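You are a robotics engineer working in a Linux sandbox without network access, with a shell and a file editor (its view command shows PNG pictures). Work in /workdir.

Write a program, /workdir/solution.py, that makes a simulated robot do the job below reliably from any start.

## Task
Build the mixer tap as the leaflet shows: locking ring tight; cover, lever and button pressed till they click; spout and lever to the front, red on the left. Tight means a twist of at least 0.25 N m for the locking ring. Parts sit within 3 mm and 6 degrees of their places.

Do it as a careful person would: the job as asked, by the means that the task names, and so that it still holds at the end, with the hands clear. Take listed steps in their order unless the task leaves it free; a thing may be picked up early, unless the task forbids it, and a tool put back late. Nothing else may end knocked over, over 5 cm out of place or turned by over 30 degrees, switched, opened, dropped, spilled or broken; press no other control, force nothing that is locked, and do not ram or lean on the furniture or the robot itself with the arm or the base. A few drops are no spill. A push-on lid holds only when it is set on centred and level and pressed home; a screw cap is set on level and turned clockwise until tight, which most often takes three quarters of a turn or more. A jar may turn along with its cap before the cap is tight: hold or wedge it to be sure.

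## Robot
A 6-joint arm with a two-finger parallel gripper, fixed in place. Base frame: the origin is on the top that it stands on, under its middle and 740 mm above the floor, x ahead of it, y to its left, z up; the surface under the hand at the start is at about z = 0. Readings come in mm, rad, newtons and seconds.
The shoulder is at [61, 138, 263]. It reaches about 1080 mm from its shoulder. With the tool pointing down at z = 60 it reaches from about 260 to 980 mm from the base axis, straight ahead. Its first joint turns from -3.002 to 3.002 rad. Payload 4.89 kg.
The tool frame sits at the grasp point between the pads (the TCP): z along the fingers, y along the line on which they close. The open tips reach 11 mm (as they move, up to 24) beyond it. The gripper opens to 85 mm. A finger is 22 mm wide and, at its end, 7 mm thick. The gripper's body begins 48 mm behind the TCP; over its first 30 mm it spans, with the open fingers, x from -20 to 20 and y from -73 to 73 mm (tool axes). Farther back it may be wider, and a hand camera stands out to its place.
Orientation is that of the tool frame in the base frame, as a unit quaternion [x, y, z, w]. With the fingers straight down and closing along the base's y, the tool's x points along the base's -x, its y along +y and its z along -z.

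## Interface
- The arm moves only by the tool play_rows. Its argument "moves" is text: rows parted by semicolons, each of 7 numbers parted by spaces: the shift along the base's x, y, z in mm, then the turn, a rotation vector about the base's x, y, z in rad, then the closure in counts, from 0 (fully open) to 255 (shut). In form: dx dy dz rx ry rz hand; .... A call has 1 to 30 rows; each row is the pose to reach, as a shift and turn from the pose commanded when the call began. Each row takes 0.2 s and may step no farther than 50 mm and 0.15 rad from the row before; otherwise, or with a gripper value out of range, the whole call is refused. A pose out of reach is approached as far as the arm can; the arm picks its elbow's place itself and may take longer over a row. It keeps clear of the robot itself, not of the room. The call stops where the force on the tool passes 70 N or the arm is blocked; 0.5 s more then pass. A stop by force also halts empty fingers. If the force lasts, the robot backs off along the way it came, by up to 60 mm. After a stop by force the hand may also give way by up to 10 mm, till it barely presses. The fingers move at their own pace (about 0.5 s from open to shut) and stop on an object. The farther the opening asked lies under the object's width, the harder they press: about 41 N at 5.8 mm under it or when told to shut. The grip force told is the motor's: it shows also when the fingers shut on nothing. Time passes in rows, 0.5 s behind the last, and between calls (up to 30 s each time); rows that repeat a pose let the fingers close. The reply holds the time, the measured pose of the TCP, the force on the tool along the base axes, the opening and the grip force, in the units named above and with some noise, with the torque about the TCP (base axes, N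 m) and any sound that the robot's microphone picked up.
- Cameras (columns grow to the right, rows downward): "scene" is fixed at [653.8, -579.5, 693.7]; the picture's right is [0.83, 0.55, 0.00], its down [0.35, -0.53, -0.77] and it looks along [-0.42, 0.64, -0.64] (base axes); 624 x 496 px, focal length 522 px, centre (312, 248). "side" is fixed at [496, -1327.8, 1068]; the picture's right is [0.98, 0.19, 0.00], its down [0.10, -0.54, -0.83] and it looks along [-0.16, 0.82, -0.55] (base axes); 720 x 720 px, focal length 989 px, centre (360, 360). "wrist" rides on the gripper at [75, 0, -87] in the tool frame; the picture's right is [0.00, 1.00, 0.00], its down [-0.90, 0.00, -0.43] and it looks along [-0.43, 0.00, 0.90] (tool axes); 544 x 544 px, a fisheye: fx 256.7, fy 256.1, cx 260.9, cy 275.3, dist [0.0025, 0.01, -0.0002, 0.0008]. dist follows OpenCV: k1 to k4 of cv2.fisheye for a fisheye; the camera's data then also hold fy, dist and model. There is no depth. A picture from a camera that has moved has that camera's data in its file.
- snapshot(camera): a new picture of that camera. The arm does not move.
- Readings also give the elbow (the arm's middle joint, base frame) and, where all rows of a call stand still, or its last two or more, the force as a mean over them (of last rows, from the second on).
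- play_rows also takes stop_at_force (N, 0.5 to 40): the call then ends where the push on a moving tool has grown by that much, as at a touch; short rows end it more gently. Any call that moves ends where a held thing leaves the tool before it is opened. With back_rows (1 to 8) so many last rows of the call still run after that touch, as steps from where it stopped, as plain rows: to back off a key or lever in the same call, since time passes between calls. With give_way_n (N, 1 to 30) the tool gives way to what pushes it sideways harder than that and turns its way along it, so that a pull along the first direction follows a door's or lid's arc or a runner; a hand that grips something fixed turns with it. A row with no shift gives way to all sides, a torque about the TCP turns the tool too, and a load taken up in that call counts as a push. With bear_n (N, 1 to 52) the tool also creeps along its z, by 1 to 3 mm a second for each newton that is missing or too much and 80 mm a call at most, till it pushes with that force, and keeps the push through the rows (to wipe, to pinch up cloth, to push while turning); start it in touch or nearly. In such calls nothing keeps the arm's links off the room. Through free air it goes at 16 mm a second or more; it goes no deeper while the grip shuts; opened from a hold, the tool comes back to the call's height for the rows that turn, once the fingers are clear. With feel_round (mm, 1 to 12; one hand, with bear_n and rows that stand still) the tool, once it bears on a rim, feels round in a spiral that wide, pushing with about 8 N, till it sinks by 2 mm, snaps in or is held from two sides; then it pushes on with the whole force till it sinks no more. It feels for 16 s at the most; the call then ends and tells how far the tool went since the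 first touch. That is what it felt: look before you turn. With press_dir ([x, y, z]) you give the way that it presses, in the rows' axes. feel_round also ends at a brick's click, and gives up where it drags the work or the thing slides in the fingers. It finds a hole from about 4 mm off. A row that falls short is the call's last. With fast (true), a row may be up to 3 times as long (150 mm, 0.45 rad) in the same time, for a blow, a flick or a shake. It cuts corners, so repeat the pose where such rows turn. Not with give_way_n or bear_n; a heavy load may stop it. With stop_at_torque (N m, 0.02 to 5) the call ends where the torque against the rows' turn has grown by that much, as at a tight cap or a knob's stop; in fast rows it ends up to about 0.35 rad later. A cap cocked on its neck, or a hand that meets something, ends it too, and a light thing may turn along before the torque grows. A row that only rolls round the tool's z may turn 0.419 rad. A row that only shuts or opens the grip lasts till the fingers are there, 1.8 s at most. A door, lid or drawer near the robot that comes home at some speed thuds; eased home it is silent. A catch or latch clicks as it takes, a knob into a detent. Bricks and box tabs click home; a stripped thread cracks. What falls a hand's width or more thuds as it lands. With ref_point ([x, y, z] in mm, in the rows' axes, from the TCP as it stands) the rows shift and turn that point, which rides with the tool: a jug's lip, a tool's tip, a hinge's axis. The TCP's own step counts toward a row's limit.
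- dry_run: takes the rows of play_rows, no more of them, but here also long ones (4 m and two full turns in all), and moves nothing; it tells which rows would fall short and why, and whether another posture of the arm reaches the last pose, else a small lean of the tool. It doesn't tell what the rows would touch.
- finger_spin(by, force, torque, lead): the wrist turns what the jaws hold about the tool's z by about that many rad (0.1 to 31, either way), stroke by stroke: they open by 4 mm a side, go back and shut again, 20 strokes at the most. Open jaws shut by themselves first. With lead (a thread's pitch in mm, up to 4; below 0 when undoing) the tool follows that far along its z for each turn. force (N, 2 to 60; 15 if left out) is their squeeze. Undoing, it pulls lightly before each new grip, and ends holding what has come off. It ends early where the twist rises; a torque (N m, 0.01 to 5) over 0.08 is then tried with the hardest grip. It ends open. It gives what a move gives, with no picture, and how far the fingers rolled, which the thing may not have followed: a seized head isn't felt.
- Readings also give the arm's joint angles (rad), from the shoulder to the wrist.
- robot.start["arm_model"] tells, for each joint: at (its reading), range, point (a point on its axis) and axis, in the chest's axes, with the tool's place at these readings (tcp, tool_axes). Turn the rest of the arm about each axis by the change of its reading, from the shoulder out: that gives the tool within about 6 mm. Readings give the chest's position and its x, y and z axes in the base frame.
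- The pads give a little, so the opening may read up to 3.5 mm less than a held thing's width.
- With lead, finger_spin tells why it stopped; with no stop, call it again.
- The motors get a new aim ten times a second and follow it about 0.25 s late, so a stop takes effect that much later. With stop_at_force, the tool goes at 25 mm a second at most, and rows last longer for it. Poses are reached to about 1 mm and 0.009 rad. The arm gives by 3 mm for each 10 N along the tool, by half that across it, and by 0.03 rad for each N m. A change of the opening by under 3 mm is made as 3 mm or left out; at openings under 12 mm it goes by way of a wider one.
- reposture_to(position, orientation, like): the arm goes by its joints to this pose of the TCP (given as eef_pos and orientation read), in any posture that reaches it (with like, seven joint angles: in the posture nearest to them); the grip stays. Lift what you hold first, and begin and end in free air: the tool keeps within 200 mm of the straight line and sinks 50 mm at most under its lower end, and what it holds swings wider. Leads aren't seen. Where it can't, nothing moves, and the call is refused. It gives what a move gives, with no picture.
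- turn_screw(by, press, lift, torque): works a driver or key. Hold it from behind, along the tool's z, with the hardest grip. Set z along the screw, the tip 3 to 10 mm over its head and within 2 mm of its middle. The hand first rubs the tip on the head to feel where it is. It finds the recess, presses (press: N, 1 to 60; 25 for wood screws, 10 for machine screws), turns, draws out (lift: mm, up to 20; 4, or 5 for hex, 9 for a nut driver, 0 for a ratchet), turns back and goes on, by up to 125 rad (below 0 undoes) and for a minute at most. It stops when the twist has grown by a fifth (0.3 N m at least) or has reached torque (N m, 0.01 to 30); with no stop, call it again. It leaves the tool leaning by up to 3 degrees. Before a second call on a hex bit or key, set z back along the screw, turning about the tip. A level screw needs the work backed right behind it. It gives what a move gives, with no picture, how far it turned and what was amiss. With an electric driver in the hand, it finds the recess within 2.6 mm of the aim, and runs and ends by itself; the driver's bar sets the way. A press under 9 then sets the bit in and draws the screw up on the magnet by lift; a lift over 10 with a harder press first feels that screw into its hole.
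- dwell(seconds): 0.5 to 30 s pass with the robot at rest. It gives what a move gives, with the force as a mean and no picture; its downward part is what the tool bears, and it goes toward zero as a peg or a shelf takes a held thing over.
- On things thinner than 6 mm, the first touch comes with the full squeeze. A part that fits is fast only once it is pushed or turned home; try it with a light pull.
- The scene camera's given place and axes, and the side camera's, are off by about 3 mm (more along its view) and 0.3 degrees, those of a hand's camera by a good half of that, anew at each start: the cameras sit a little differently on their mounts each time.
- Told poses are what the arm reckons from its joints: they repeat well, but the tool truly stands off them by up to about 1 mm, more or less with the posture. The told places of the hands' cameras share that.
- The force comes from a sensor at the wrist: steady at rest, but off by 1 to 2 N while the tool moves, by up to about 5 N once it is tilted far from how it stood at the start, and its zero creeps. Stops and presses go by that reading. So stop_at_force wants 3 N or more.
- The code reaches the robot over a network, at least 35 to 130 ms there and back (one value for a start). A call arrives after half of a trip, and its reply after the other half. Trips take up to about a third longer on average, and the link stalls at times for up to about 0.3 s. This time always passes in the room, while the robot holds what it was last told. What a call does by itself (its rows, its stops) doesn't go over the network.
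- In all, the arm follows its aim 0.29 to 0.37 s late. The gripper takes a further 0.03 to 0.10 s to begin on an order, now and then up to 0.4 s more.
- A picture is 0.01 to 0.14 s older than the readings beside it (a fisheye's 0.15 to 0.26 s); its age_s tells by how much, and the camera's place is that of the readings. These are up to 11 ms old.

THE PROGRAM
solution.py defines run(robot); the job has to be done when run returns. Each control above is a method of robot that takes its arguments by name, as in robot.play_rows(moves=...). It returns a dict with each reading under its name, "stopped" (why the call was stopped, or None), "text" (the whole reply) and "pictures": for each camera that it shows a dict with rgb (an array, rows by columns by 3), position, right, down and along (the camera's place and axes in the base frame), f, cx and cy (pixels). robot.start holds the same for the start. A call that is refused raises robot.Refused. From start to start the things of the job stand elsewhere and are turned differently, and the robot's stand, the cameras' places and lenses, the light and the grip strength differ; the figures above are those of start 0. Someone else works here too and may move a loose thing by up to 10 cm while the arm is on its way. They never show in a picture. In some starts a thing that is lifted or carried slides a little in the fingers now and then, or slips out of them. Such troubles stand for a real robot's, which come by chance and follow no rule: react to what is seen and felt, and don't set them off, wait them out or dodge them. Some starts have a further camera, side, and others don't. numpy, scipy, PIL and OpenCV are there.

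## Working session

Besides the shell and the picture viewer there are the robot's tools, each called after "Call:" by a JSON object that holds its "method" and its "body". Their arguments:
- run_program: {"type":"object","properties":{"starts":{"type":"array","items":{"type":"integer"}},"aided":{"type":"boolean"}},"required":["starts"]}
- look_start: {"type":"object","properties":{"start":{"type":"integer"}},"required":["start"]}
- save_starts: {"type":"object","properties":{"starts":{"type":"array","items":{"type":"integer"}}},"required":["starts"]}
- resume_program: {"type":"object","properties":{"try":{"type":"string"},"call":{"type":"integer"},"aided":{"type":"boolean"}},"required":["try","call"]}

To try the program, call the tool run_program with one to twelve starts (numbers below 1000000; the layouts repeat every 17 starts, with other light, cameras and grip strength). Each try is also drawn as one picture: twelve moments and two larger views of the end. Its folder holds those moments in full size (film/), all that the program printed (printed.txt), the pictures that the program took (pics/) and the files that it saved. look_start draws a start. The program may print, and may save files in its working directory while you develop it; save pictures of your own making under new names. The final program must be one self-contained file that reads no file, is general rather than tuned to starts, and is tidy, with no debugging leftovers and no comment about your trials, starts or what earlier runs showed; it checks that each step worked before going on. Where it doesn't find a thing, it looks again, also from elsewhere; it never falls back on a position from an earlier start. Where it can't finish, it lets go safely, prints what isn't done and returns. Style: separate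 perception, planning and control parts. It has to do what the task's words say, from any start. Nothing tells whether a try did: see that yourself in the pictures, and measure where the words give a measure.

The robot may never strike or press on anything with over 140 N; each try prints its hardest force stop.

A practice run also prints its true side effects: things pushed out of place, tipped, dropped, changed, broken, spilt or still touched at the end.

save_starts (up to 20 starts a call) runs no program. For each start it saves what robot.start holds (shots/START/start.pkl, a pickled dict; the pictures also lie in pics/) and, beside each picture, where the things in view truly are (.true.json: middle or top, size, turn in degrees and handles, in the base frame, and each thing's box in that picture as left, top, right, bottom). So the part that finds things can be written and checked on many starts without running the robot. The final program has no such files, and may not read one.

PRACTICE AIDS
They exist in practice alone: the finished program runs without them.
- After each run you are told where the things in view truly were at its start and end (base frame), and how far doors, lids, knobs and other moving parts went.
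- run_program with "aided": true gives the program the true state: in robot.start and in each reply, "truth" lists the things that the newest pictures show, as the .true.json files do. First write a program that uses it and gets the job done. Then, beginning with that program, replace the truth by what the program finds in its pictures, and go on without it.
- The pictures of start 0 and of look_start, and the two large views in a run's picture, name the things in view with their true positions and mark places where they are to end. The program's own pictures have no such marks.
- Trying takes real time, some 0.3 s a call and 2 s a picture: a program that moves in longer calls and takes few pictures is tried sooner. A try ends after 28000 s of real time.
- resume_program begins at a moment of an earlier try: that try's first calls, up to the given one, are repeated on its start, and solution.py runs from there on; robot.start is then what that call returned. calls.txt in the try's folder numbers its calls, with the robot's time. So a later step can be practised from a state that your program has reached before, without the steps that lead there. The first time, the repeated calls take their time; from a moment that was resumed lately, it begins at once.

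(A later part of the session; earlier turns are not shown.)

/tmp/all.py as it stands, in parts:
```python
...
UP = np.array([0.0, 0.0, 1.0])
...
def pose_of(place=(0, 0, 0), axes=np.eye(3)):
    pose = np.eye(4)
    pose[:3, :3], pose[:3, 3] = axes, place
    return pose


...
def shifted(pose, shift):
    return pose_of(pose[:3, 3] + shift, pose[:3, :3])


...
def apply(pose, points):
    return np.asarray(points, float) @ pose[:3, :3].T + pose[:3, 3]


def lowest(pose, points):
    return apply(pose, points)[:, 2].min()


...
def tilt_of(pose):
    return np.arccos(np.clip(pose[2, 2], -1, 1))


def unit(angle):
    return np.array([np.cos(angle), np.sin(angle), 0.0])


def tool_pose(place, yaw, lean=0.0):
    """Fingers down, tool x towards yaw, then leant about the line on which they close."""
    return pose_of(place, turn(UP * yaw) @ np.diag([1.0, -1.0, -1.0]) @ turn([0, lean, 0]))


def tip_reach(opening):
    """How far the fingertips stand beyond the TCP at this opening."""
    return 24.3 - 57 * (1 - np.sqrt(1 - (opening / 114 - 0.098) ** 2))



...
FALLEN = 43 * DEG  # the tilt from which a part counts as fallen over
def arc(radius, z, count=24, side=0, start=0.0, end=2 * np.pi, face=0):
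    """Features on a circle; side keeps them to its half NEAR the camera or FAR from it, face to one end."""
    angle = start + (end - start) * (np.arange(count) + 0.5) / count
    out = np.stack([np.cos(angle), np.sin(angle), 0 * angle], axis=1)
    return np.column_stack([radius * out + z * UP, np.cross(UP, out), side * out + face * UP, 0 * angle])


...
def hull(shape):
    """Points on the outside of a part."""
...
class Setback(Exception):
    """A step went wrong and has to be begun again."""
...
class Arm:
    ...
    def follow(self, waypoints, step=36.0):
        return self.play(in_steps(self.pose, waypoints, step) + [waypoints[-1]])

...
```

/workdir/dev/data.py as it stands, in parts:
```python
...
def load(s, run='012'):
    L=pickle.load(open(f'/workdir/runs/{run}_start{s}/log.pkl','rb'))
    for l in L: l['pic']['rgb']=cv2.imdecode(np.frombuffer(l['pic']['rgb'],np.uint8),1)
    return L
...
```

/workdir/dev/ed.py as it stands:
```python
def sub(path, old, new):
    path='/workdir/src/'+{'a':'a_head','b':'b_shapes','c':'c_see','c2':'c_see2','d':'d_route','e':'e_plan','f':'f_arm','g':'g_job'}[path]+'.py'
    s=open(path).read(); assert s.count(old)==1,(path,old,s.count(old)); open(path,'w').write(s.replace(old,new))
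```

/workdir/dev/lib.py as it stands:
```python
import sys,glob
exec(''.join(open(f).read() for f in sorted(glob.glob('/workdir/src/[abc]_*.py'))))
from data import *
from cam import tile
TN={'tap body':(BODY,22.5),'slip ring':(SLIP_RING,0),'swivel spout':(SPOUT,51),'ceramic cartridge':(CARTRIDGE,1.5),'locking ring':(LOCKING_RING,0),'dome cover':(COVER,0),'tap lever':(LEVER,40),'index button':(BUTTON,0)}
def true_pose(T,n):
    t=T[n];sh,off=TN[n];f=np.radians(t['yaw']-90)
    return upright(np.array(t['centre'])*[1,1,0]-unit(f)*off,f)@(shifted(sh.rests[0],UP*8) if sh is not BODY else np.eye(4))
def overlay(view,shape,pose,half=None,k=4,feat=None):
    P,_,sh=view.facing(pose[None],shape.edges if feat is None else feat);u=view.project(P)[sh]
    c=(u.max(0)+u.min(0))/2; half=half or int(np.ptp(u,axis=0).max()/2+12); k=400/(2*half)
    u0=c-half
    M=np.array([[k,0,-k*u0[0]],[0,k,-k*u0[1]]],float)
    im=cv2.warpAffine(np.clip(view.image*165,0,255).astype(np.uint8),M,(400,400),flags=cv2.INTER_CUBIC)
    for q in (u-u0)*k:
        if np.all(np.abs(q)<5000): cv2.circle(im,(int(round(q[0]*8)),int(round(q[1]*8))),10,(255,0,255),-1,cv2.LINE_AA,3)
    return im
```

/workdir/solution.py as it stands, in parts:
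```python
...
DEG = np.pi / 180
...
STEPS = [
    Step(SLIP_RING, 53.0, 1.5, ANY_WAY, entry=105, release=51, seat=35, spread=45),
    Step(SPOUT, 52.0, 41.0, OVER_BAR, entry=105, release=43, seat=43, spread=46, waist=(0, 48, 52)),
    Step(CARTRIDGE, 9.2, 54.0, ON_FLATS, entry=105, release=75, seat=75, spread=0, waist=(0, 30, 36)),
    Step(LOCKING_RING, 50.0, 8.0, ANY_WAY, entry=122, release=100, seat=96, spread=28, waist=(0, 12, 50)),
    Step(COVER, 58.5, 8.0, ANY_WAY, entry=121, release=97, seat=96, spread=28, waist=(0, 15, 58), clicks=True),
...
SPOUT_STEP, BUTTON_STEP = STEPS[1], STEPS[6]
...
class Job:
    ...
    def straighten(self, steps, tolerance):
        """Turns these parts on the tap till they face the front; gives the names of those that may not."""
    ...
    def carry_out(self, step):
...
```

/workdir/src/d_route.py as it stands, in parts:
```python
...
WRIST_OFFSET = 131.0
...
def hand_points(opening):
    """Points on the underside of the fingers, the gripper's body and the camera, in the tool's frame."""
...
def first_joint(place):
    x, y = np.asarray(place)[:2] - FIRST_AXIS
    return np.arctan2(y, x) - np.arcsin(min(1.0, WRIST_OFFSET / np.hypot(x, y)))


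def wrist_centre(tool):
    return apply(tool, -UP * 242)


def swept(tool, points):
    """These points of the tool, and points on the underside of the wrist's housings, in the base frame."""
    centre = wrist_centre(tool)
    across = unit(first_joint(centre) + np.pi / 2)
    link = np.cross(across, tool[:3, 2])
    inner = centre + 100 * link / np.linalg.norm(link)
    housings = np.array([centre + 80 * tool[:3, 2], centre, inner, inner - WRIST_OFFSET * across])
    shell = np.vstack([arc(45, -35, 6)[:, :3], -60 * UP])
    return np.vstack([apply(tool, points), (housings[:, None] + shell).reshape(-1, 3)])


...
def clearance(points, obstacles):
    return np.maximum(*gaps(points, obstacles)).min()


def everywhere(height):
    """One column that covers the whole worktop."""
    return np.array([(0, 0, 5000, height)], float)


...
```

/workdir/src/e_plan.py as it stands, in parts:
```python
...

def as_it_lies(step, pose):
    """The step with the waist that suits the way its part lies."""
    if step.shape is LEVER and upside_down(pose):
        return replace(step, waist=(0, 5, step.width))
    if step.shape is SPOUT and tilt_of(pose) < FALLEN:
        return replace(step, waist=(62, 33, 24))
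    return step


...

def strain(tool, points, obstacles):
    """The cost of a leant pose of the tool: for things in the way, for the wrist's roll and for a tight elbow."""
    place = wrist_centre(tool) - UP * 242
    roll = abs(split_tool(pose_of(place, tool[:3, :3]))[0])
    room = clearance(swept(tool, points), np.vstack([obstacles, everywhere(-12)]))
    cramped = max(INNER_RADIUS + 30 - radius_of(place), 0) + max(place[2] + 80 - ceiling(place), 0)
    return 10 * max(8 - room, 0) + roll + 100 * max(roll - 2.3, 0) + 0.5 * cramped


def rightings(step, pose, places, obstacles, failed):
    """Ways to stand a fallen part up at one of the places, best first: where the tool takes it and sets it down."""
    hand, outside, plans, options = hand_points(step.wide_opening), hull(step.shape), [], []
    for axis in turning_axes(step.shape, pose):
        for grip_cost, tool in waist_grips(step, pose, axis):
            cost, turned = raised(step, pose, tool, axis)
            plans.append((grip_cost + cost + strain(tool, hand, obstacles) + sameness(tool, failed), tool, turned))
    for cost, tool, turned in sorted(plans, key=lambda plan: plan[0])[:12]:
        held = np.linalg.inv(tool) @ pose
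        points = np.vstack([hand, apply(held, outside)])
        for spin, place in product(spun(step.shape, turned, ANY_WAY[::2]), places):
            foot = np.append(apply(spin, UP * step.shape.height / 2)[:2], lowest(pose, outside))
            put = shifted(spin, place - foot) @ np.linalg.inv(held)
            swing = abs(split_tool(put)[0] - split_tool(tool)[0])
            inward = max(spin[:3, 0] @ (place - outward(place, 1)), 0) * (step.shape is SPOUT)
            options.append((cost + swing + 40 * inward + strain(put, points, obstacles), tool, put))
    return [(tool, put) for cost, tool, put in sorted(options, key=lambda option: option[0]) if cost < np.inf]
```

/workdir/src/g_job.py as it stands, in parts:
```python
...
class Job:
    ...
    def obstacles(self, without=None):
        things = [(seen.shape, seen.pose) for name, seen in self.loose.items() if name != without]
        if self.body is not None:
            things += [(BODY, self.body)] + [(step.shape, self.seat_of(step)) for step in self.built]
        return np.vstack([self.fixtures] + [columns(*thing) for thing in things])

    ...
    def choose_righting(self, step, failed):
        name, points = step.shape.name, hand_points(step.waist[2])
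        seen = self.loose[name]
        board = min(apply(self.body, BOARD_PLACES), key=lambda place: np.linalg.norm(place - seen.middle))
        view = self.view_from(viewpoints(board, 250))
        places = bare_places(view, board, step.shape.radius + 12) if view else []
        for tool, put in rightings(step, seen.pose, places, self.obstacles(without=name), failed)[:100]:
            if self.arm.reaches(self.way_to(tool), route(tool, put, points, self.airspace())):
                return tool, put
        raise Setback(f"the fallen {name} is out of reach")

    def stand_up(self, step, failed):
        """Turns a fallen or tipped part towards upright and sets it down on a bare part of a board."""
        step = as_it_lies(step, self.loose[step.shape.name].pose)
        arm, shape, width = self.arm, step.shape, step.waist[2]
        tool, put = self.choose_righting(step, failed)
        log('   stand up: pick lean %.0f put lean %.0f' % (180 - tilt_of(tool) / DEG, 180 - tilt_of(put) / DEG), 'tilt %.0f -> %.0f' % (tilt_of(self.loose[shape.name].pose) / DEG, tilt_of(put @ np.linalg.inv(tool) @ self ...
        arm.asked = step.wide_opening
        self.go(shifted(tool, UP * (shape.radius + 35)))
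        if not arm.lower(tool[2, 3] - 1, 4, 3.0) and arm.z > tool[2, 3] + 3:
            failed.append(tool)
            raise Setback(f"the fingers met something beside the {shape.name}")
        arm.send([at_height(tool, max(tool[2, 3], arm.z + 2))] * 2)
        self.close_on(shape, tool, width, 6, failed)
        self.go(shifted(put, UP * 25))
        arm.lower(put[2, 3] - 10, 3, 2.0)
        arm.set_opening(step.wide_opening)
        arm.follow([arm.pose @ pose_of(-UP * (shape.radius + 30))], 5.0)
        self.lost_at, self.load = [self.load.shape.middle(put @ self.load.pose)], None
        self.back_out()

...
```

```bash
cd /workdir; python3 - <<'E'
from PIL import Image
ims=[Image.open(f'runs/053_start88/pics/{n}_wrist.png') for n in (456,459,462)]
W=Image.new('RGB',(544*3,544))
for i,im in enumerate(ims): W.paste(im,(544*i,0))
W.save('/tmp/a.png')
E
awk '/STEP button/{n++} n>=1' runs/053_start91/log.txt | cut -c1-190 | grep -v picture | head -120
```

```text
STEP button
      t406 [ 253.  -288.2   92.9] F[-0.1 -0.2 -0.3] w84.8 
      t408 [ 249.9 -226.8   92.7] F[ 0.3 -1.1 -0.3] w84.8 
   spot button 0.87 [ 238.6 -214.4   22.9] tilt 0.7 [0.94, 0.87] [0.5 0.3 0.3 | -0.4 -0.1 -0.0]
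   grip yaw 0 lean 11 room 67.5
      t414 [ 247.7 -222.    90.7] F[ 0.6 -0.5 -0.5] w84.8 
      t416 [ 242.5 -215.4   89.9] F[ 0.1  0.2 -0.6] w84.8 
   above 0.87 last 0.87 [ 238.6 -214.3   22.7] tilt 0.8 [0.0 0.0 -0.2 | -0.2 -0.1 0.1]
   settled 0.87 [0.0 0.0 0.3 | 0.8 0.1 -0.0]
      t418 [ 242.3 -214.9   60.5] F[-0.2 -0.3  0.1] w30.8 
      t420 [ 242.4 -215.    40.7] F[ 0.   0.2 -0.3] w30.8 
      t421 [ 242.3 -215.3   41.8] F[-0.2  0.1 -0.1] w30.8 
      t423 [ 242.3 -215.3   41.8] F[-0.1  0.2 -0.1] w18.0 
      t424 [ 242.3 -215.4   41.7] F[-0.1 -0.2 -0.1] w18.0 
      t425 [ 242.2 -215.2   43.6] F[ 0.   0.2 -0.5] w18.0 
      t427 [ 242.4 -215.5   87.9] F[ 0.4  0.1 -0.7] w18.0 
      t429 [ 361.5 -282.5  149.5] F[ 0.6 -0.5 -0.2] w8.8 heard: thud / stopped in row 8: the held thing left the tool; the commanded pose is now the measured one
Trying again: the arm was stopped on its way.
      t430 [ 361.6 -282.5  149.6] F[ 0.5 -0.5 -0.1] w20.8 
STEP button
      t433 [ 327.8 -318.6  249.9] F[ 0.6 -0.4 -0.7] w85.2 
   search button [ 300. -248.   79.] [([380, -309, 15], 179, 0.75)]
      t439 [ 416.  -374.7  198.7] F[ 0.1 -0.5 -0.7] w85.2 
      t441 [ 384.4 -309.8   85.8] F[ 0.1 -0.7 -0.2] w85.2 
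   spot button 0.70 [ 381.8 -311.     8.2] tilt 178.3 [0.7, 0.77] [2.4 -1.7 -7.2 | -1.3 -2.1 7.5]
      t447 [ 190.9 -377.1  250.3] F[ 0.5 -0.2 -0.6] w85.2 
   stand up: pick lean 0 put lean 68 tilt 178 -> 112 [-6.  -0.  21.2  1. ]
      t452 [ 380.7 -304.8   70.6] F[ 0.5 -0.6  0.1] w36.4 
      t455 [ 381.2 -305.3   44.8] F[ 0.2 -0.2  0.7] w36.4 stopped in row 11: FORCE; 's line, as far along as the tool got
Trying again: the fingers met something beside the button.
      t456 [ 381.3 -305.3   44.7] F[ 0.2 -0.3  0.2] w48.4 
      t459 [ 380.9 -305.   140. ] F[ 0.3 -0.3 -0.8] w48.4 
STEP button
      t460 [ 418.3 -376.2  198.5] F[ 0.3 -0.1 -0.3] w85.2 
      t463 [ 386.5 -312.4   78.4] F[ 0.3 -0.7 -0.3] w85.2 
   spot button 0.69 [ 382.1 -311.1    6.9] tilt 177.3 [0.69, 0.79] [0.4 0.2 -1.2 | 2.0 -0.6 -7.4]
      t469 [ 190.5 -377.4  250.7] F[ 0.7 -0.1 -1. ] w85.2 
   stand up: pick lean 0 put lean 67 tilt 177 -> 115 [-3.  -0.  21.2  1. ]
      t474 [ 379.4 -310.6   69. ] F[-0.3 -0.8 -0.8] w35.6 
      t478 [ 379.6 -311.    24.3] F[-0.1 -0.4 -0.5] w35.6 
      t479 [ 379.5 -311.    26.1] F[ 0.4 -0.5 -0.6] w35.6 
      t480 [ 379.5 -311.1   26.1] F[ 0.3 -0.4 -0.3] w17.6 
      t482 [ 379.5 -311.1   26. ] F[ 0.4 -0.3 -0.2] w17.6 
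      t486 [ 171.5 -326.    70.8] F[0.6 2.4 1. ] w17.6 the wrist leant on something, up to 77 N / hardest press of base, trunk or arm so far: 71 N / stops so far: 1 / stopped in row 15: the 
Trying again: the arm was stopped on its way.
      t488 [ 171.4 -325.6  113.5] F[0.8 2.2 0.5] w17.6 hardest press of base, trunk or arm so far: 71 N / stops so far: 1
      t491 [ 379.2 -310.8   66.2] F[-0.4 -0.6  0.1] w17.6 hardest press of base, trunk or arm so far: 71 N / stops so far: 1
      t496 [ 379.8 -311.9   26.1] F[-0.1 -0.4  1. ] w17.6 hardest press of base, trunk or arm so far: 71 N / stops so far: 1 / stopped in row 19: FORCE; 's line, as far along as the tool got
      t497 [ 379.2 -311.    26.2] F[ 0.  -0.3  0.5] w29.6 hardest press of base, trunk or arm so far: 71 N / stops so far: 1
      t499 [ 379.4 -311.    78.2] F[ 0.  -0.4 -0.9] w29.6 hardest press of base, trunk or arm so far: 71 N / stops so far: 1
STEP button
      t501 [ 418.9 -377.1  198.8] F[ 0.4  0.  -0.3] w85.2 hardest press of base, trunk or arm so far: 71 N / stops so far: 1
      t504 [ 387.1 -312.7   76.7] F[ 0.3 -0.5  0.1] w85.2 hardest press of base, trunk or arm so far: 71 N / stops so far: 1
   spot button 0.66 [ 381.9 -312.2    8.2] tilt 176.7 [0.66, 0.76] [-0.2 -1.1 1.3 | 0.7 -0.3 1.8]
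      t510 [ 190.3 -377.4  250.5] F[ 0.  -0.3 -0.4] w85.2 hardest press of base, trunk or arm so far: 71 N / stops so far: 1
   stand up: pick lean 0 put lean 67 tilt 177 -> 116 [-3.   0.  21.2  1. ]
      t515 [ 379.4 -312.5   70.5] F[ 0.5 -0.5 -0.1] w35.6 hardest press of base, trunk or arm so far: 71 N / stops so far: 1
      t519 [ 379.4 -312.8   25.3] F[ 0.  -0.1  0.3] w35.6 hardest press of base, trunk or arm so far: 71 N / stops so far: 1
      t520 [ 379.3 -312.7   27.4] F[ 0.  -0.4  0.1] w35.6 hardest press of base, trunk or arm so far: 71 N / stops so far: 1
      t522 [ 379.  -312.4   27.4] F[ 0.5 -0.8 -0.2] w17.6 hardest press of base, trunk or arm so far: 71 N / stops so far: 1
      t523 [ 379.  -312.4   27.4] F[ 0.4 -0.6  0. ] w17.6 hardest press of base, trunk or arm so far: 71 N / stops so far: 1
      t526 [ 181.7 -327.2   54.2] F[0.6 2.  1.4] w17.6 hardest press of base, trunk or arm so far: 71 N / stops so far: 1
      t527 [ 181.6 -327.    54.4] F[0.7 2.2 1.5] w17.6 hardest press of base, trunk or arm so far: 71 N / stops so far: 1
      t530 [ 182.2 -327.5   35.5] F[0.4 2.2 1.1] w17.6 the wrist leant on something, up to 78 N / hardest press of base, trunk or arm so far: 77 N / stops so far: 2 / stopped in row 13: the 
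      t532 [ 182.1 -327.4   35.6] F[0.4 2.3 1.1] w35.6 the wrist leant on something, up to 15 N / hardest press of base, trunk or arm so far: 77 N / stops so far: 2
      t534 [ 217.4 -326.    50.5] F[0.4 1.5 1. ] w35.6 the wrist leant on something, up to 30 N / hardest press of base, trunk or arm so far: 77 N / stops so far: 2
      t537 [ 218.1 -326.4  126.1] F[1.3 1.9 0.3] w35.6 the wrist leant on something, up to 13 N / hardest press of base, trunk or arm so far: 77 N / stops so far: 2
      t541 [ 163.1 -398.7  242.2] F[ 0.2 -0.6 -0.4] w85.2 hardest press of base, trunk or arm so far: 77 N / stops so far: 2
      t542 [ 158.9 -402.5  250.3] F[ 0.5 -0.6 -0.5] w85.2 hardest press of base, trunk or arm so far: 77 N / stops so far: 2
   search button [ 165. -328.   19.] [([174, -335, 11], 52, 0.68), ([173, -334, 15], 53, 0.65), ([173, -335, 14], 101, 0.51)]
      t548 [ 170.4 -410.3   84.4] F[ 0.1 -0.8  0.1] w85.2 hardest press of base, trunk or arm so far: 77 N / stops so far: 2
      t550 [ 177.5 -339.4   80.9] F[-0.3 -0.9 -0.3] w85.2 hardest press of base, trunk or arm so far: 77 N / stops so far: 2
   spot button 0.71 [ 173.8 -335.2   16.8] tilt 57.3 [0.74, 0.71] [-0.1 -0.4 5.3 | -7.0 -5.8 7.5]
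      t556 [ 191.  -377.5  250.1] F[ 0.6 -0.8 -0.7] w85.2 hardest press of base, trunk or arm so far: 77 N / stops so far: 2
   stand up: pick lean 0 put lean 57 tilt 57 -> 0 [-6.  -0.  16.2  1. ]
      t562 [ 166.9 -335.4   77.7] F[ 0.4 -0.4  0. ] w35.2 hardest press of base, trunk or arm so far: 77 N / stops so far: 2
      t566 [ 167.  -335.9   32.4] F[-0.1 -1.1  0.6] w35.2 hardest press of base, trunk or arm so far: 77 N / stops so far: 2
      t567 [ 167.  -336.1   34.2] F[ 0.6 -0.6  0.1] w35.2 hardest press of base, trunk or arm so far: 77 N / stops so far: 2
      t568 [ 167.  -336.1   34.1] F[ 0.4 -0.9  0.3] w18.0 hardest press of base, trunk or arm so far: 77 N / stops so far: 2
      t569 [ 167.  -336.1   34.1] F[ 0.2 -0.5  0.1] w18.0 hardest press of base, trunk or arm so far: 77 N / stops so far: 2
      t572 [ 224.8 -332.2   56.9] F[-0.1  2.2  1. ] w18.0 hardest press of base, trunk or arm so far: 77 N / stops so far: 2
      t576 [ 224.8 -332.7   31.4] F[-0.3  1.7  1.3] w18.0 hardest press of base, trunk or arm so far: 77 N / stops so far: 2 / stopped in row 15: FORCE; 's line, as far along as the tool got
      t578 [ 224.8 -332.7   31.3] F[-0.1  2.2  0.8] w35.2 hardest press of base, trunk or arm so far: 77 N / stops so far: 2
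      t580 [ 253.7 -347.5   52.7] F[-0.6  2.2  0.4] w35.2 hardest press of base, trunk or arm so far: 77 N / stops so far: 2
      t582 [ 253.6 -347.4   98.1] F[0.2 2.5 0.3] w35.2 hardest press of base, trunk or arm so far: 77 N / stops so far: 2
      t585 [ 220.5 -402.1  250.6] F[ 0.1 -0.8 -0.7] w85.2 hardest press of base, trunk or arm so far: 77 N / stops so far: 2
   search button [ 215. -327.   17.] [([217, -330, 23], 0, 0.77), ([216, -329, 16], 53, 0.4)]
      t590 [ 222.2 -404.1   93.4] F[ 0.4 -0.6 -0.1] w85.2 hardest press of base, trunk or arm so far: 77 N / stops so far: 2
      t593 [ 220.6 -332.7   93.6] F[ 0.3 -0.8 -0.4] w85.2 hardest press of base, trunk or arm so far: 77 N / stops so far: 2
   spot button 0.44 [ 216.8 -329.5   22.9] tilt 0.3 [0.92, 0.44] [0.2 0.0 -0.1 | -0.2 -0.1 -1.7]
      t599 [ 362.3 -329.2   93. ] F[-0.5 -0.4 -0.3] w85.2 hardest press of base, trunk or arm so far: 77 N / stops so far: 2
   spot button 0.91 [ 216.9 -329.4   22.1] tilt 0.5 [0.91, 0.44, 0.91] [0.3 0.1 -0.9 | 0.5 -0.1 -2.3]
   grip yaw 0 lean 0 room 67.5
      t603 [ 217.  -330.2   88.5] F[ 0.8 -0.3 -0.4] w85.2 hardest press of base, trunk or arm so far: 77 N / stops so far: 2
      t604 [ 217.  -330.2   88.5] F[ 0.7 -0.3 -0.2] w85.2 hardest press of base, trunk or arm so far: 77 N / stops so far: 2
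   above 0.86 last 0.86 [ 216.9 -329.5   22.3] tilt 0.7 [-0.1 -0.1 0.3 | 0.1 -0.4 0.2]
   settled 0.87 [0.0 0.1 0.7 | -0.5 0.5 -0.1]
      t606 [ 216.7 -329.4   59.4] F[-0.2 -0.9  0.3] w31.2 hardest press of base, trunk or arm so far: 77 N / stops so far: 2
      t608 [ 216.7 -329.6   39.2] F[ 0.1 -0.3  0.2] w31.2 hardest press of base, trunk or arm so far: 77 N / stops so far: 2
      t609 [ 216.7 -329.5   41. ] F[ 0.  -0.4  0.3] w31.2 hardest press of base, trunk or arm so far: 77 N / stops so far: 2
      t610 [ 216.8 -329.6   41. ] F[ 0.  -0.4  0.2] w18.0 hardest press of base, trunk or arm so far: 77 N / stops so far: 2
      t611 [ 216.8 -329.6   40.9] F[ 0.1 -0.4  0.3] w18.0 hardest press of base, trunk or arm so far: 77 N / stops so far: 2
      t612 [ 216.9 -329.8   42.6] F[ 0.2 -0.7 -0.1] w18.0 hardest press of base, trunk or arm so far: 77 N / stops so far: 2
      t614 [ 216.9 -328.8   86.9] F[ 0.1 -0.3 -0.2] w18.0 hardest press of base, trunk or arm so far: 77 N / stops so far: 2
      t618 [ 480.2 -353.4  221.1] F[ 0.  -0.9  0.3] w18.0 hardest press of base, trunk or arm so far: 77 N / stops so far: 2
      t619 [ 480.3 -353.6  209.8] F[ 0.5 -0.4  0.2] w18.0 hardest press of base, trunk or arm so far: 77 N / stops so far: 2
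   plate 0.42 [5.3 -24.3 0.0 | 0.0 0.0 -4.0]
   hand button kept 0.76 [-0.5 0.6 -0.4 | 0.0 -0.0 -0.2] slid 0.74 [0.8 0.6 -0.6 | 0.0 3.5 -0.2]
      t621 [ 504.5 -347.3  220.6] F[-0.4 -0.7  0. ] w18.0 hardest press of base, trunk or arm so far: 77 N / stops so far: 2
      t622 [ 503.9 -348.   209.4] F[ 0.  -0.9  0.5] w18.0 hardest press of base, trunk or arm so far: 77 N / stops so far: 2
   plate 0.64 [0.1 0.3 -0.0 | -0.0 0.0 -0.1]
   hand button kept 0.76 [0.4 -0.2 0.3 | 0.0 -0.0 -0.3] slid 0.74 [0.3 -0.2 1.3 | 0.0 1.4 -0.3]
      t624 [ 504.  -347.9  214.2] F[-0.3 -0.7 -0.2] w18.0 hardest press of base, trunk or arm so far: 77 N / stops so far: 2
      t625 [ 503.9 -347.9  198. ] F[ 0.1 -0.8  0.2] w18.0 hardest press of base, trunk or arm so far: 77 N / stops so far: 2
   aim off [-0.12 -0.06] goal z 185.0
      t627 [ 504.4 -348.3  183.7] F[ 0.9 -1.6 -1.4] w18.0 heard: snap / hardest press of base, trunk or arm so far: 77 N / stops so far: 2 / stopped in row 9: FORCE; 's line, as far along as
   lowered gap -1.3
      t629 [ 504.3 -347.7  184.4] F[-0.2 -0.7  0.3] w30.4 hardest press of base, trunk or arm so far: 77 N / stops so far: 2
      t630 [ 503.4 -348.2  211.9] F[ 0.  -0.4 -0.4] w30.4 hardest press of base, trunk or arm so far: 77 N / stops so far: 2
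      t634 [ 504.  -347.6  227.2] F[ 0.3 -0.7 -0.9] w84.8 hardest press of base, trunk or arm so far: 77 N / stops so far: 2
```

View /tmp/a.png

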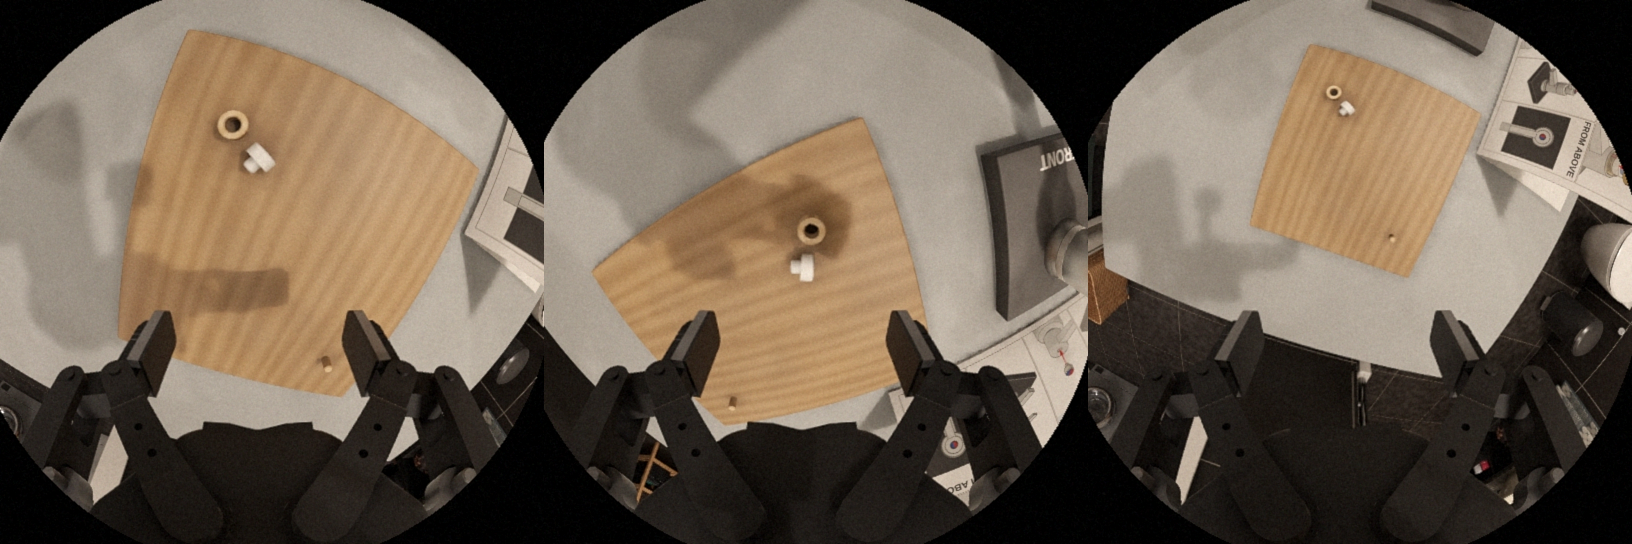

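```bash
cd /workdir; ls runs/053_start91/film; grep -n -E '^ *(2[6-9][0-9]|30[0-9]) ' runs/053_start91/calls.txt | cut -c1-110 | head -50; cat exp/res.py
```

```text
00_0s.png
01_26s.png
02_52s.png
03_78s.png
04_109s.png
05_137s.png
06_170s.png
07_281s.png
08_350s.png
09_430s.png
10_534s.png
11_643s.png
260:260 409.9 s dry_run
261:261 410.0 s dry_run
262:262 410.1 s dry_run
263:263 413.8 s play_rows
264:264 416.1 s play_rows
265:265 416.1 s snapshot
266:266 417.5 s play_rows
267:267 419.6 s play_rows
268:268 420.7 s play_rows
269:269 422.6 s play_rows
270:270 423.9 s play_rows
271:271 424.9 s play_rows
272:272 427.0 s play_rows
273:273 429.2 s play_rows
274:274 430.4 s play_rows
275:275 430.5 s dry_run
276:276 433.4 s play_rows
277:277 433.4 s snapshot
278:278 436.9 s dry_run
279:279 438.6 s play_rows
280:280 438.7 s snapshot
281:281 438.8 s dry_run
282:282 441.1 s play_rows
283:283 441.1 s snapshot
284:284 444.1 s dry_run
285:285 447.2 s play_rows
286:286 447.2 s snapshot
287:287 449.1 s dry_run
288:288 452.2 s play_rows
289:289 455.1 s play_rows
290:290 456.4 s play_rows
291:291 458.6 s play_rows
292:292 458.7 s dry_run
293:293 460.4 s play_rows
294:294 460.4 s snapshot
295:295 460.6 s dry_run
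296:296 462.8 s play_rows
297:297 462.9 s snapshot
298:298 465.8 s dry_run
299:299 468.9 s play_rows
300:300 468.9 s snapshot
301:301 470.8 s dry_run
302:302 474.3 s play_rows
303:303 478.0 s play_rows
304:304 479.1 s play_rows
305:305 480.4 s play_rows
306:306 481.6 s play_rows
307:307 486.3 s play_rows
308:308 488.4 s play_rows
309:309 491.3 s play_rows
# res.py RUN START FIRST_STEP [extra.py]: solution.py = library + resumed job
import sys,os,glob,re
sys.path.insert(0,'/workdir/dev')
from lib import *
run,s,k=sys.argv[1],int(sys.argv[2]),int(sys.argv[3])
L=load(s,run); mount=L[-1]['mount']
m=re.search(r'^body \[(.*?)\] (\S+)',open(f'/workdir/runs/{run}_start{s}/log.txt').read(),re.M)
body=upright([float(v) for v in m[1].split()],float(m[2])*DEG)
src=''.join(open(f).read() for f in sorted(glob.glob('/workdir/src/[a-z]_*.py')))
extra=open(sys.argv[4]).read() if len(sys.argv)>4 else '''
def work(job):
    rest=[step for step in STEPS if step not in job.built]
    job.survey()
    for step in rest: job.carry_out(step)
    print(job.straighten([SPOUT_STEP, BUTTON_STEP], 3.3*DEG), "built")
'''
src+=extra+f'''
OTHER_PLACES=[]; TRIES=8
def run(robot):
    job = Job(robot)
    job.mount=np.array({mount.tolist()}); job.body=np.array({body.tolist()})
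    job.fixtures = np.vstack([STAND, leaflet_columns(job.body)]); job.built=STEPS[:{k}]
    try:
        job.back_out()
        work(job)
    except (Setback, GiveUp, robot.Refused) as trouble:
        print('STOP',trouble); job.let_go()
    finally:
        import pickle; pickle.dump(RECORD, open('log.pkl', 'wb')); open('log.txt', 'w').write('\\n'.join(LOG) + '\\n')
'''
open('/workdir/solution.py','w').write(src)
```

View /workdir/runs/053_start91/film.png

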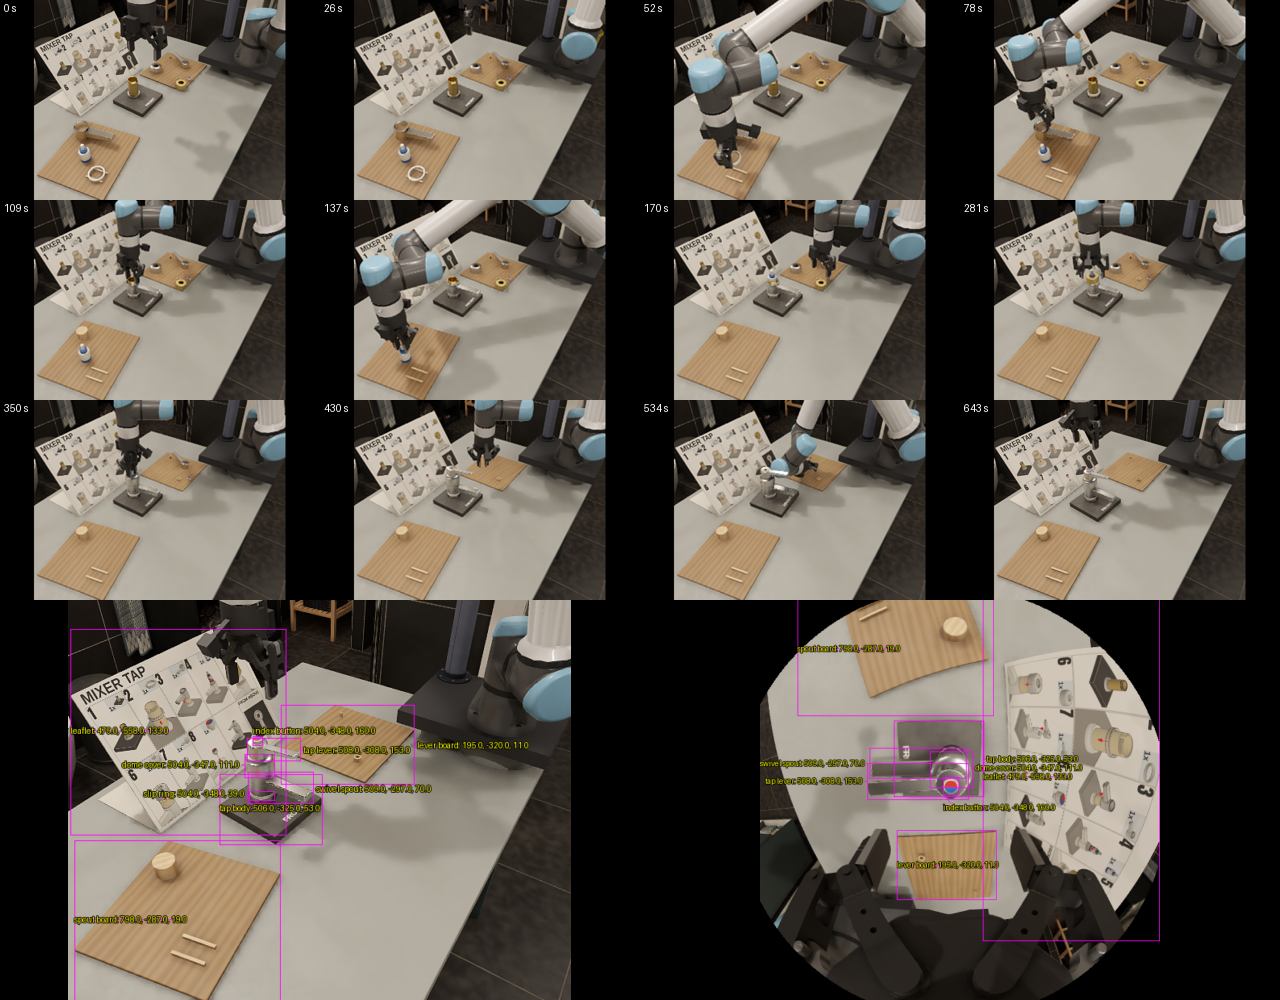

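```bash
cd /workdir; python3 - <<'E'
from PIL import Image
im=Image.open('runs/053_start91/film/10_534s.png'); print(im.size)
w,h=im.size
im.crop((int(w*.25),0,int(w*.85),int(h*.7))).resize((int(w*.6*2.5),int(h*.7*2.5)),Image.LANCZOS).save('/tmp/a.png')
E
python3 - <<'E'
import pickle,glob
f=sorted(glob.glob('/workdir/shots/*/start.pkl'))[0]
s=pickle.load(open(f,'rb'))
import pprint; pprint.pprint(s['arm_model'],width=200,compact=True)
print([k for k in s])
E
grep -n 'stopped in row 15: the' runs/053_start91/log.txt | cut -c1-400
```

```text
(640, 400)
{'at': [-0.00733, -0.07226, 0.0, 2.0101, 1.93749, 1.56975, -0.00663],
 'axis': [[0.0, 0.0, 1.0], [0.0074, 1.0, 0.0], [0.0, 0.0, 0.0], [0.0074, 1.0, 0.0], [-0.0074, -1.0, 0.0], [-1.0, 0.0074, 0.0005], [-0.0005, 0.0011, -1.0]],
 'point': [[60.0, 0.0, 0.0], [61.0, 138.0, 0.0], [61.0, 138.0, 0.0], [29.4, 7.2, 423.9], [395.2, 4.5, 283.2], [396.2, 131.5, 283.2], [496.1, 130.9, 183.2]],
 'range': [[-2.96706, 2.96706], [-1.65806, 1.95477], [0.0, 0.0], [0.03491, 2.86234], [-1.15192, 4.76475], [-2.96706, 2.96706], [-3.05433, 3.05433]],
 'slides': [False, False, False, False, False, False, False],
 'tcp': [496.1, 131.1, 41.1],
 'tool_axes': [[-1.0, 0.0008, 0.0005], [0.0008, 1.0, 0.0011], [-0.0005, 0.0011, -1.0]]}
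['stopped', 'text', 'time_s', 'eef_pos', 'orientation', 'wrist_force', 'moment', 'grip_width', 'gripper_force', 'joint angles', 'elbow', 'chest position', 'chest axes', 'pictures', 'arm_model']
326:      t486 [ 171.5 -326.    70.8] F[0.6 2.4 1. ] w17.6 the wrist leant on something, up to 77 N / hardest press of base, trunk or arm so far: 71 N / stops so far: 1 / stopped in row 15: the arm was blocked (hand on something outside); the commanded pose i
```

View /tmp/a.png

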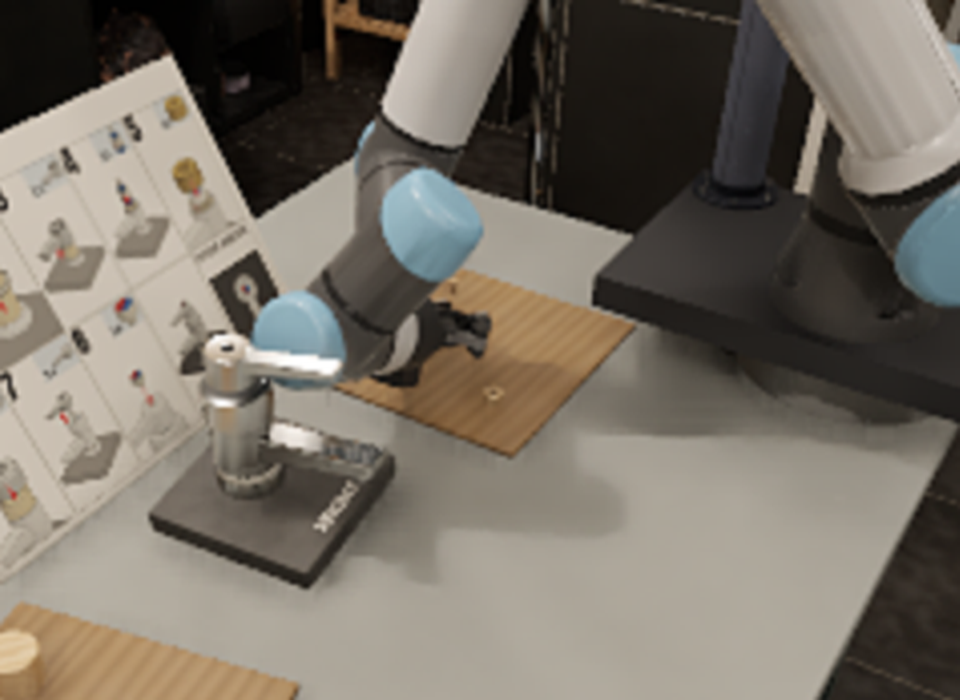

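```bash
cd /workdir/dev; python3 - <<'E'
from ed import sub
sub('d', '''def swept(tool, points):
    """These points of the tool, and points on the underside of the wrist's housings, in the base frame."""
    centre = wrist_centre(tool)
    across = unit(first_joint(centre) + np.pi / 2)
    link = np.cross(across, tool[:3, 2])
    inner = centre + 100 * link / np.linalg.norm(link)
    housings = np.array([centre + 80 * tool[:3, 2], centre, inner, inner - WRIST_OFFSET * across])
    shell = np.vstack([arc(45, -35, 6)[:, :3], -60 * UP])
    return np.vstack([apply(tool, points), (housings[:, None] + shell).reshape(-1, 3)])
''', '''def housings(tool):
    """Points on the underside of the wrist's housings, in the base frame."""
    centre = wrist_centre(tool)
    across = unit(first_joint(centre) + np.pi / 2)
    link = np.cross(across, tool[:3, 2])
    inner = centre + 100 * link / np.linalg.norm(link)
    middles = [centre + along * tool[:3, 2] for along in (80, 0, -40)] + [inner, inner - WRIST_OFFSET * across]
    shell = np.vstack([arc(45, -35, 8)[:, :3], -60 * UP])
    return (np.array(middles)[:, None] + shell).reshape(-1, 3)


def swept(tool, points):
    return np.vstack([apply(tool, points), housings(tool)])
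''')
sub('e', '''    room = clearance(swept(tool, points), np.vstack([obstacles, everywhere(-12)]))
''', '''    if min(clearance(housings(pose), obstacles) for pose in (tool, withdrawn(tool))) < 25:
        return np.inf
    room = clearance(swept(tool, points), np.vstack([obstacles, everywhere(-12)]))
''')
sub('e', '''def strain(tool''', '''def withdrawn(tool):
    return tool @ pose_of(-UP * 50)


def strain(tool''')
sub('e', '''def as_it_lies(step, pose):
    """The step with the waist that suits the way its part lies."""
''', '''def hemmed_in(pose, failed):
    """Whether a part on its side has to be moved first, as the fingers keep finding no room beside it."""
    return FALLEN < tilt_of(pose) < np.pi - FALLEN and len(failed) % 3 == 2


def as_it_lies(step, pose, failed):
    """The step with the waist that suits the way its part lies."""
    if hemmed_in(pose, failed):
        return replace(step, waist=(0, step.shape.height / 2, step.shape.height))
''')
sub('e', '''    return [(tool, put) for cost, tool, put in sorted(options, key=lambda option: option[0]) if cost < np.inf]
''', '''    return cheapest_first(options)


def shiftings(step, pose, places, obstacles):
    """Ways to take a part on its side by the two ends and lay it at one of the places, best first."""
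    _, z, width = step.waist
    middle, ground, hand, options = apply(pose, UP * z), lowest(pose, hull(step.shape)), hand_points(width), []
    for side, place in product((-1, 1), places):
        tool = tool_pose(middle + UP * (tip_reach(width) - 5), np.arctan2(pose[1, 2], pose[0, 2]) + side * np.pi / 2)
        put = shifted(tool, place - np.append(middle[:2], ground))
        options.append((strain(tool, hand, obstacles) + strain(put, hand, obstacles), tool, put))
    return cheapest_first(options)
''')
sub('e', '''def rightings(step''', '''def cheapest_first(options):
    return [(tool, put) for cost, tool, put in sorted(options, key=lambda option: option[0]) if cost < np.inf]


def rightings(step''')
sub('g', '''        for tool, put in rightings(step, seen.pose, places, self.obstacles(without=name), failed)[:100]:
''', '''        obstacles = self.obstacles(without=name)
        if hemmed_in(seen.pose, failed):
            plans = shiftings(step, seen.pose, places, obstacles)
        else:
            plans = rightings(step, seen.pose, places, obstacles, failed)
        for tool, put in plans[:100]:
''')
sub('g', '''        raise Setback(f"the fallen {name} is out of reach")''', '''        failed.append(self.arm.pose)
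        raise Setback(f"the fallen {name} is out of reach")''')
sub('g', '''as_it_lies(step, self.loose[step.shape.name].pose)''', '''as_it_lies(step, self.loose[step.shape.name].pose, failed)''')
sub('g', '''        arm.follow([arm.pose @ pose_of(-UP * (shape.radius + 30))], 5.0)
        self.lost_at, self.load = [self.load.shape.middle(put @ self.load.pose)], None
''', '''        arm.follow([withdrawn(arm.pose)], 5.0)
        self.lost_at, self.load = [self.load.shape.middle(put @ self.load.pose)], None
        failed.clear()
''')
E
cd ..; grep -n 'for _ in range(6)' src/g_job.py; grep -E '^ *[0-9]+ 4(3[0-9]|4[0-9])\.' runs/053_start88/calls.txt | head -30
```

```text
242:        for _ in range(6):
245 431.9 s dry_run
246 433.2 s play_rows
247 433.3 s snapshot
248 439.2 s dry_run
249 440.9 s play_rows
250 441.0 s snapshot
251 441.2 s dry_run
252 443.5 s play_rows
253 443.6 s snapshot
254 447.3 s dry_run
255 449.6 s play_rows
256 449.8 s snapshot
```

```bash
cd /workdir/dev; python3 - <<'E'
from ed import sub
sub('g', '''        failed.append(self.arm.pose)
        raise Setback(f"the fallen {name} is out of reach")''', '''        failed.append(self.arm.pose)  # counts as a failed grasp, so that the other kind gets its turn
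        raise Setback(f"the fallen {name} is out of reach")''')
E
cd ..; cat > exp/lost.py <<'E'
def work(job):
    step=[step for step in STEPS if step not in job.built][0]
    job.lost_at=[job.arm.pose[:3,3]]
    job.carry_out(step)
    print(job.straighten([SPOUT_STEP, BUTTON_STEP], 3.3*DEG), "built")
E
python3 exp/res.py 053 88 6 exp/lost.py; sed -i 's/^OTHER_PLACES=\[\]; TRIES=8/pass/' solution.py
```

```text
(no output)
```

Call:
{"method": "resume_program", "body": {"try": "053_start88", "call": 250}}

```text
start 88: the program ran to its end; ended at 633 s after 120 calls; force stops 0; side effects: none; picture: runs/054_start88/film.png
truly, at the start (base frame, mm): slip ring middle [-10.0, 363.0, 19.0], turned -54.0 degrees; swivel spout middle [130.0, 310.0, 35.0], turned -54.0 degrees; ceramic cartridge middle [107.0, 387.0, 44.0], turned 105.0 degrees; locking ring middle [452.0, 57.0, 21.0], turned -39.0 degrees; dome cover middle [400.0, -72.0, 23.0], turned -169.0 degrees; tap lever middle [575.0, -20.0, 30.0], turned 82.0 degrees; index button middle [395.0, 34.0, 16.0], turned -10.0 degrees; leaflet middle [440.0, 341.0, 133.0], turned -45.0 degrees; spout board middle [77.0, 345.0, 19.0], turned -54.0 degrees; tap body middle [283.0, 184.0, 53.0], turned -45.0 degrees
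truly, at the end (base frame, mm): slip ring middle [299.0, 200.0, 39.0], turned -90.0 degrees; swivel spout middle [262.0, 164.0, 70.0], turned -46.0 degrees; ceramic cartridge middle [297.0, 199.0, 111.0], turned -45.0 degrees; locking ring middle [298.0, 200.0, 108.0], turned -11.0 degrees; dome cover middle [298.0, 200.0, 111.0], turned -94.0 degrees; tap lever middle [270.0, 171.0, 153.0], turned -45.0 degrees; index button middle [298.0, 200.0, 160.0], turned -46.0 degrees; tap body middle [282.0, 184.0, 53.0], turned -46.0 degrees; leaflet middle [440.0, 341.0, 133.0], turned -45.0 degrees; spout board middle [77.0, 345.0, 19.0], turned -54.0 degrees; lever board middle [477.0, -25.0, 11.0], turned -45.0 degrees
Trying again: the fingers met something beside the button.
Trying again: the fingers met something beside the button.
[] built
```

```bash
cd /workdir; python3 dev/sum.py 054 | cut -c1-400; python3 exp/res.py 053 91 6 exp/lost.py; sed -i 's/^OTHER_PLACES=\[\]; TRIES=8/pass/' solution.py
```

```text
== 88 
  butt: S UP(88 -> 16) !!fingers met something beside the button. 
  butt: UP(90 -> 8) !!fingers met something beside the button. 
  butt: UP(91 -> 91) S s0.53 s0.54 UP(91 -> 16) S k0.73(-0.9 -1.3 -0.7 p-0.0 y0.0) L3.9 <snap> F-0.8 swing spout 0.66 -1.4 swing button 0.87 -0.6
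```

Call:
{"method": "resume_program", "body": {"try": "053_start91", "call": 274}}

```text
start 91: the program ran to its end; ended at 569 s after 307 calls; force stops 0; side effects: none; picture: runs/055_start91/film.png
truly, at the start (base frame, mm): slip ring middle [848.0, -214.0, 19.0], turned -168.0 degrees; swivel spout middle [744.0, -322.0, 35.0], turned -167.0 degrees; ceramic cartridge middle [820.0, -290.0, 44.0], turned -68.0 degrees; locking ring middle [304.0, -221.0, 21.0], turned -137.0 degrees; dome cover middle [257.0, -389.0, 23.0], turned -74.0 degrees; tap lever middle [134.0, -322.0, 30.0], turned -23.0 degrees; index button middle [238.0, -214.0, 16.0], turned 77.0 degrees; tap body middle [480.0, -330.0, 53.0], turned -180.0 degrees; spout board middle [798.0, -287.0, 19.0], turned -168.0 degrees; leaflet middle [479.0, -558.0, 133.0], turned -180.0 degrees
truly, at the end (base frame, mm): slip ring middle [479.0, -354.0, 39.0], turned 159.0 degrees; swivel spout middle [481.0, -302.0, 70.0], turned 179.0 degrees; ceramic cartridge middle [480.0, -352.0, 111.0], turned -180.0 degrees; locking ring middle [480.0, -353.0, 108.0], turned 177.0 degrees; dome cover middle [480.0, -353.0, 111.0], turned -88.0 degrees; tap lever middle [480.0, -313.0, 153.0], turned 180.0 degrees; index button middle [215.0, -357.0, 16.0], turned 45.0 degrees; lever board middle [195.0, -320.0, 11.0], turned -180.0 degrees; tap body middle [480.0, -330.0, 53.0], turned 180.0 degrees; leaflet middle [479.0, -558.0, 133.0], turned -180.0 degrees
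Trying again: the fingers met something beside the button.
STOP the button is nowhere to be seen
```

```bash
cd /workdir; grep -v -E '^      ' runs/055_start91/log.txt | cut -c1-200 | head -60; grep -E 'leant|blocked' runs/055_start91/log.txt | head -3
```

```text
STEP button
   search button [ 362. -283.  150.] [([381, -310, 15], 168, 0.73), ([539, -352, 16], 168, 0.61)]
   spot button 0.70 [ 381.8 -310.7    8.3] tilt 178.8 [0.7, 0.77] [2.4 -1.6 -6.8 | -7.7 -10.8 -7.8]
   stand up: pick lean 0 put lean 69 tilt 179 -> 112 [-6.  -0.  21.2  1. ]
Trying again: the fingers met something beside the button.
STEP button
   spot button 0.65 [ 381.8 -310.9    8.9] tilt 179.2 [0.65, 0.79] [-0.1 0.0 0.6 | 1.3 0.6 1.5]
   stand up: pick lean 0 put lean 69 tilt 179 -> 111 [-6.  -0.  21.2  1. ]
   search button [ 166. -328.   19.] [([165, -334, 15], 53, 0.67), ([165, -335, 16], 59, 0.66), ([166, -334, 16], 100, 0.51)]
   spot button 0.72 [ 164.4 -334.6   15.6] tilt 49.6 [0.79, 0.72] [-1.5 -0.2 0.4 | 0.3 -5.9 1.4]
   stand up: pick lean 0 put lean 50 tilt 50 -> 0 [-6.   0.  19.2  1. ]
   search button [ 216. -353.   16.] []
   search button [ 216. -353.   16.] []
   search button [ 771. -303.    0.] []
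   search button [ 191. -304.    0.] []
   search button [ 481. -293.    0.] []
   search button [ 631. -183.    0.] []
   search button [ 331. -184.    0.] []
   search button [ 911. -313.    0.] []
   search button [  51. -314.    0.] []
   search button [ 771. -303.    0.] []
   search button [ 191. -304.    0.] []
   search button [ 481. -293.    0.] []
   search button [ 631. -183.    0.] []
   search button [ 331. -184.    0.] []
   search button [ 911. -313.    0.] []
   search button [  51. -314.    0.] []
```

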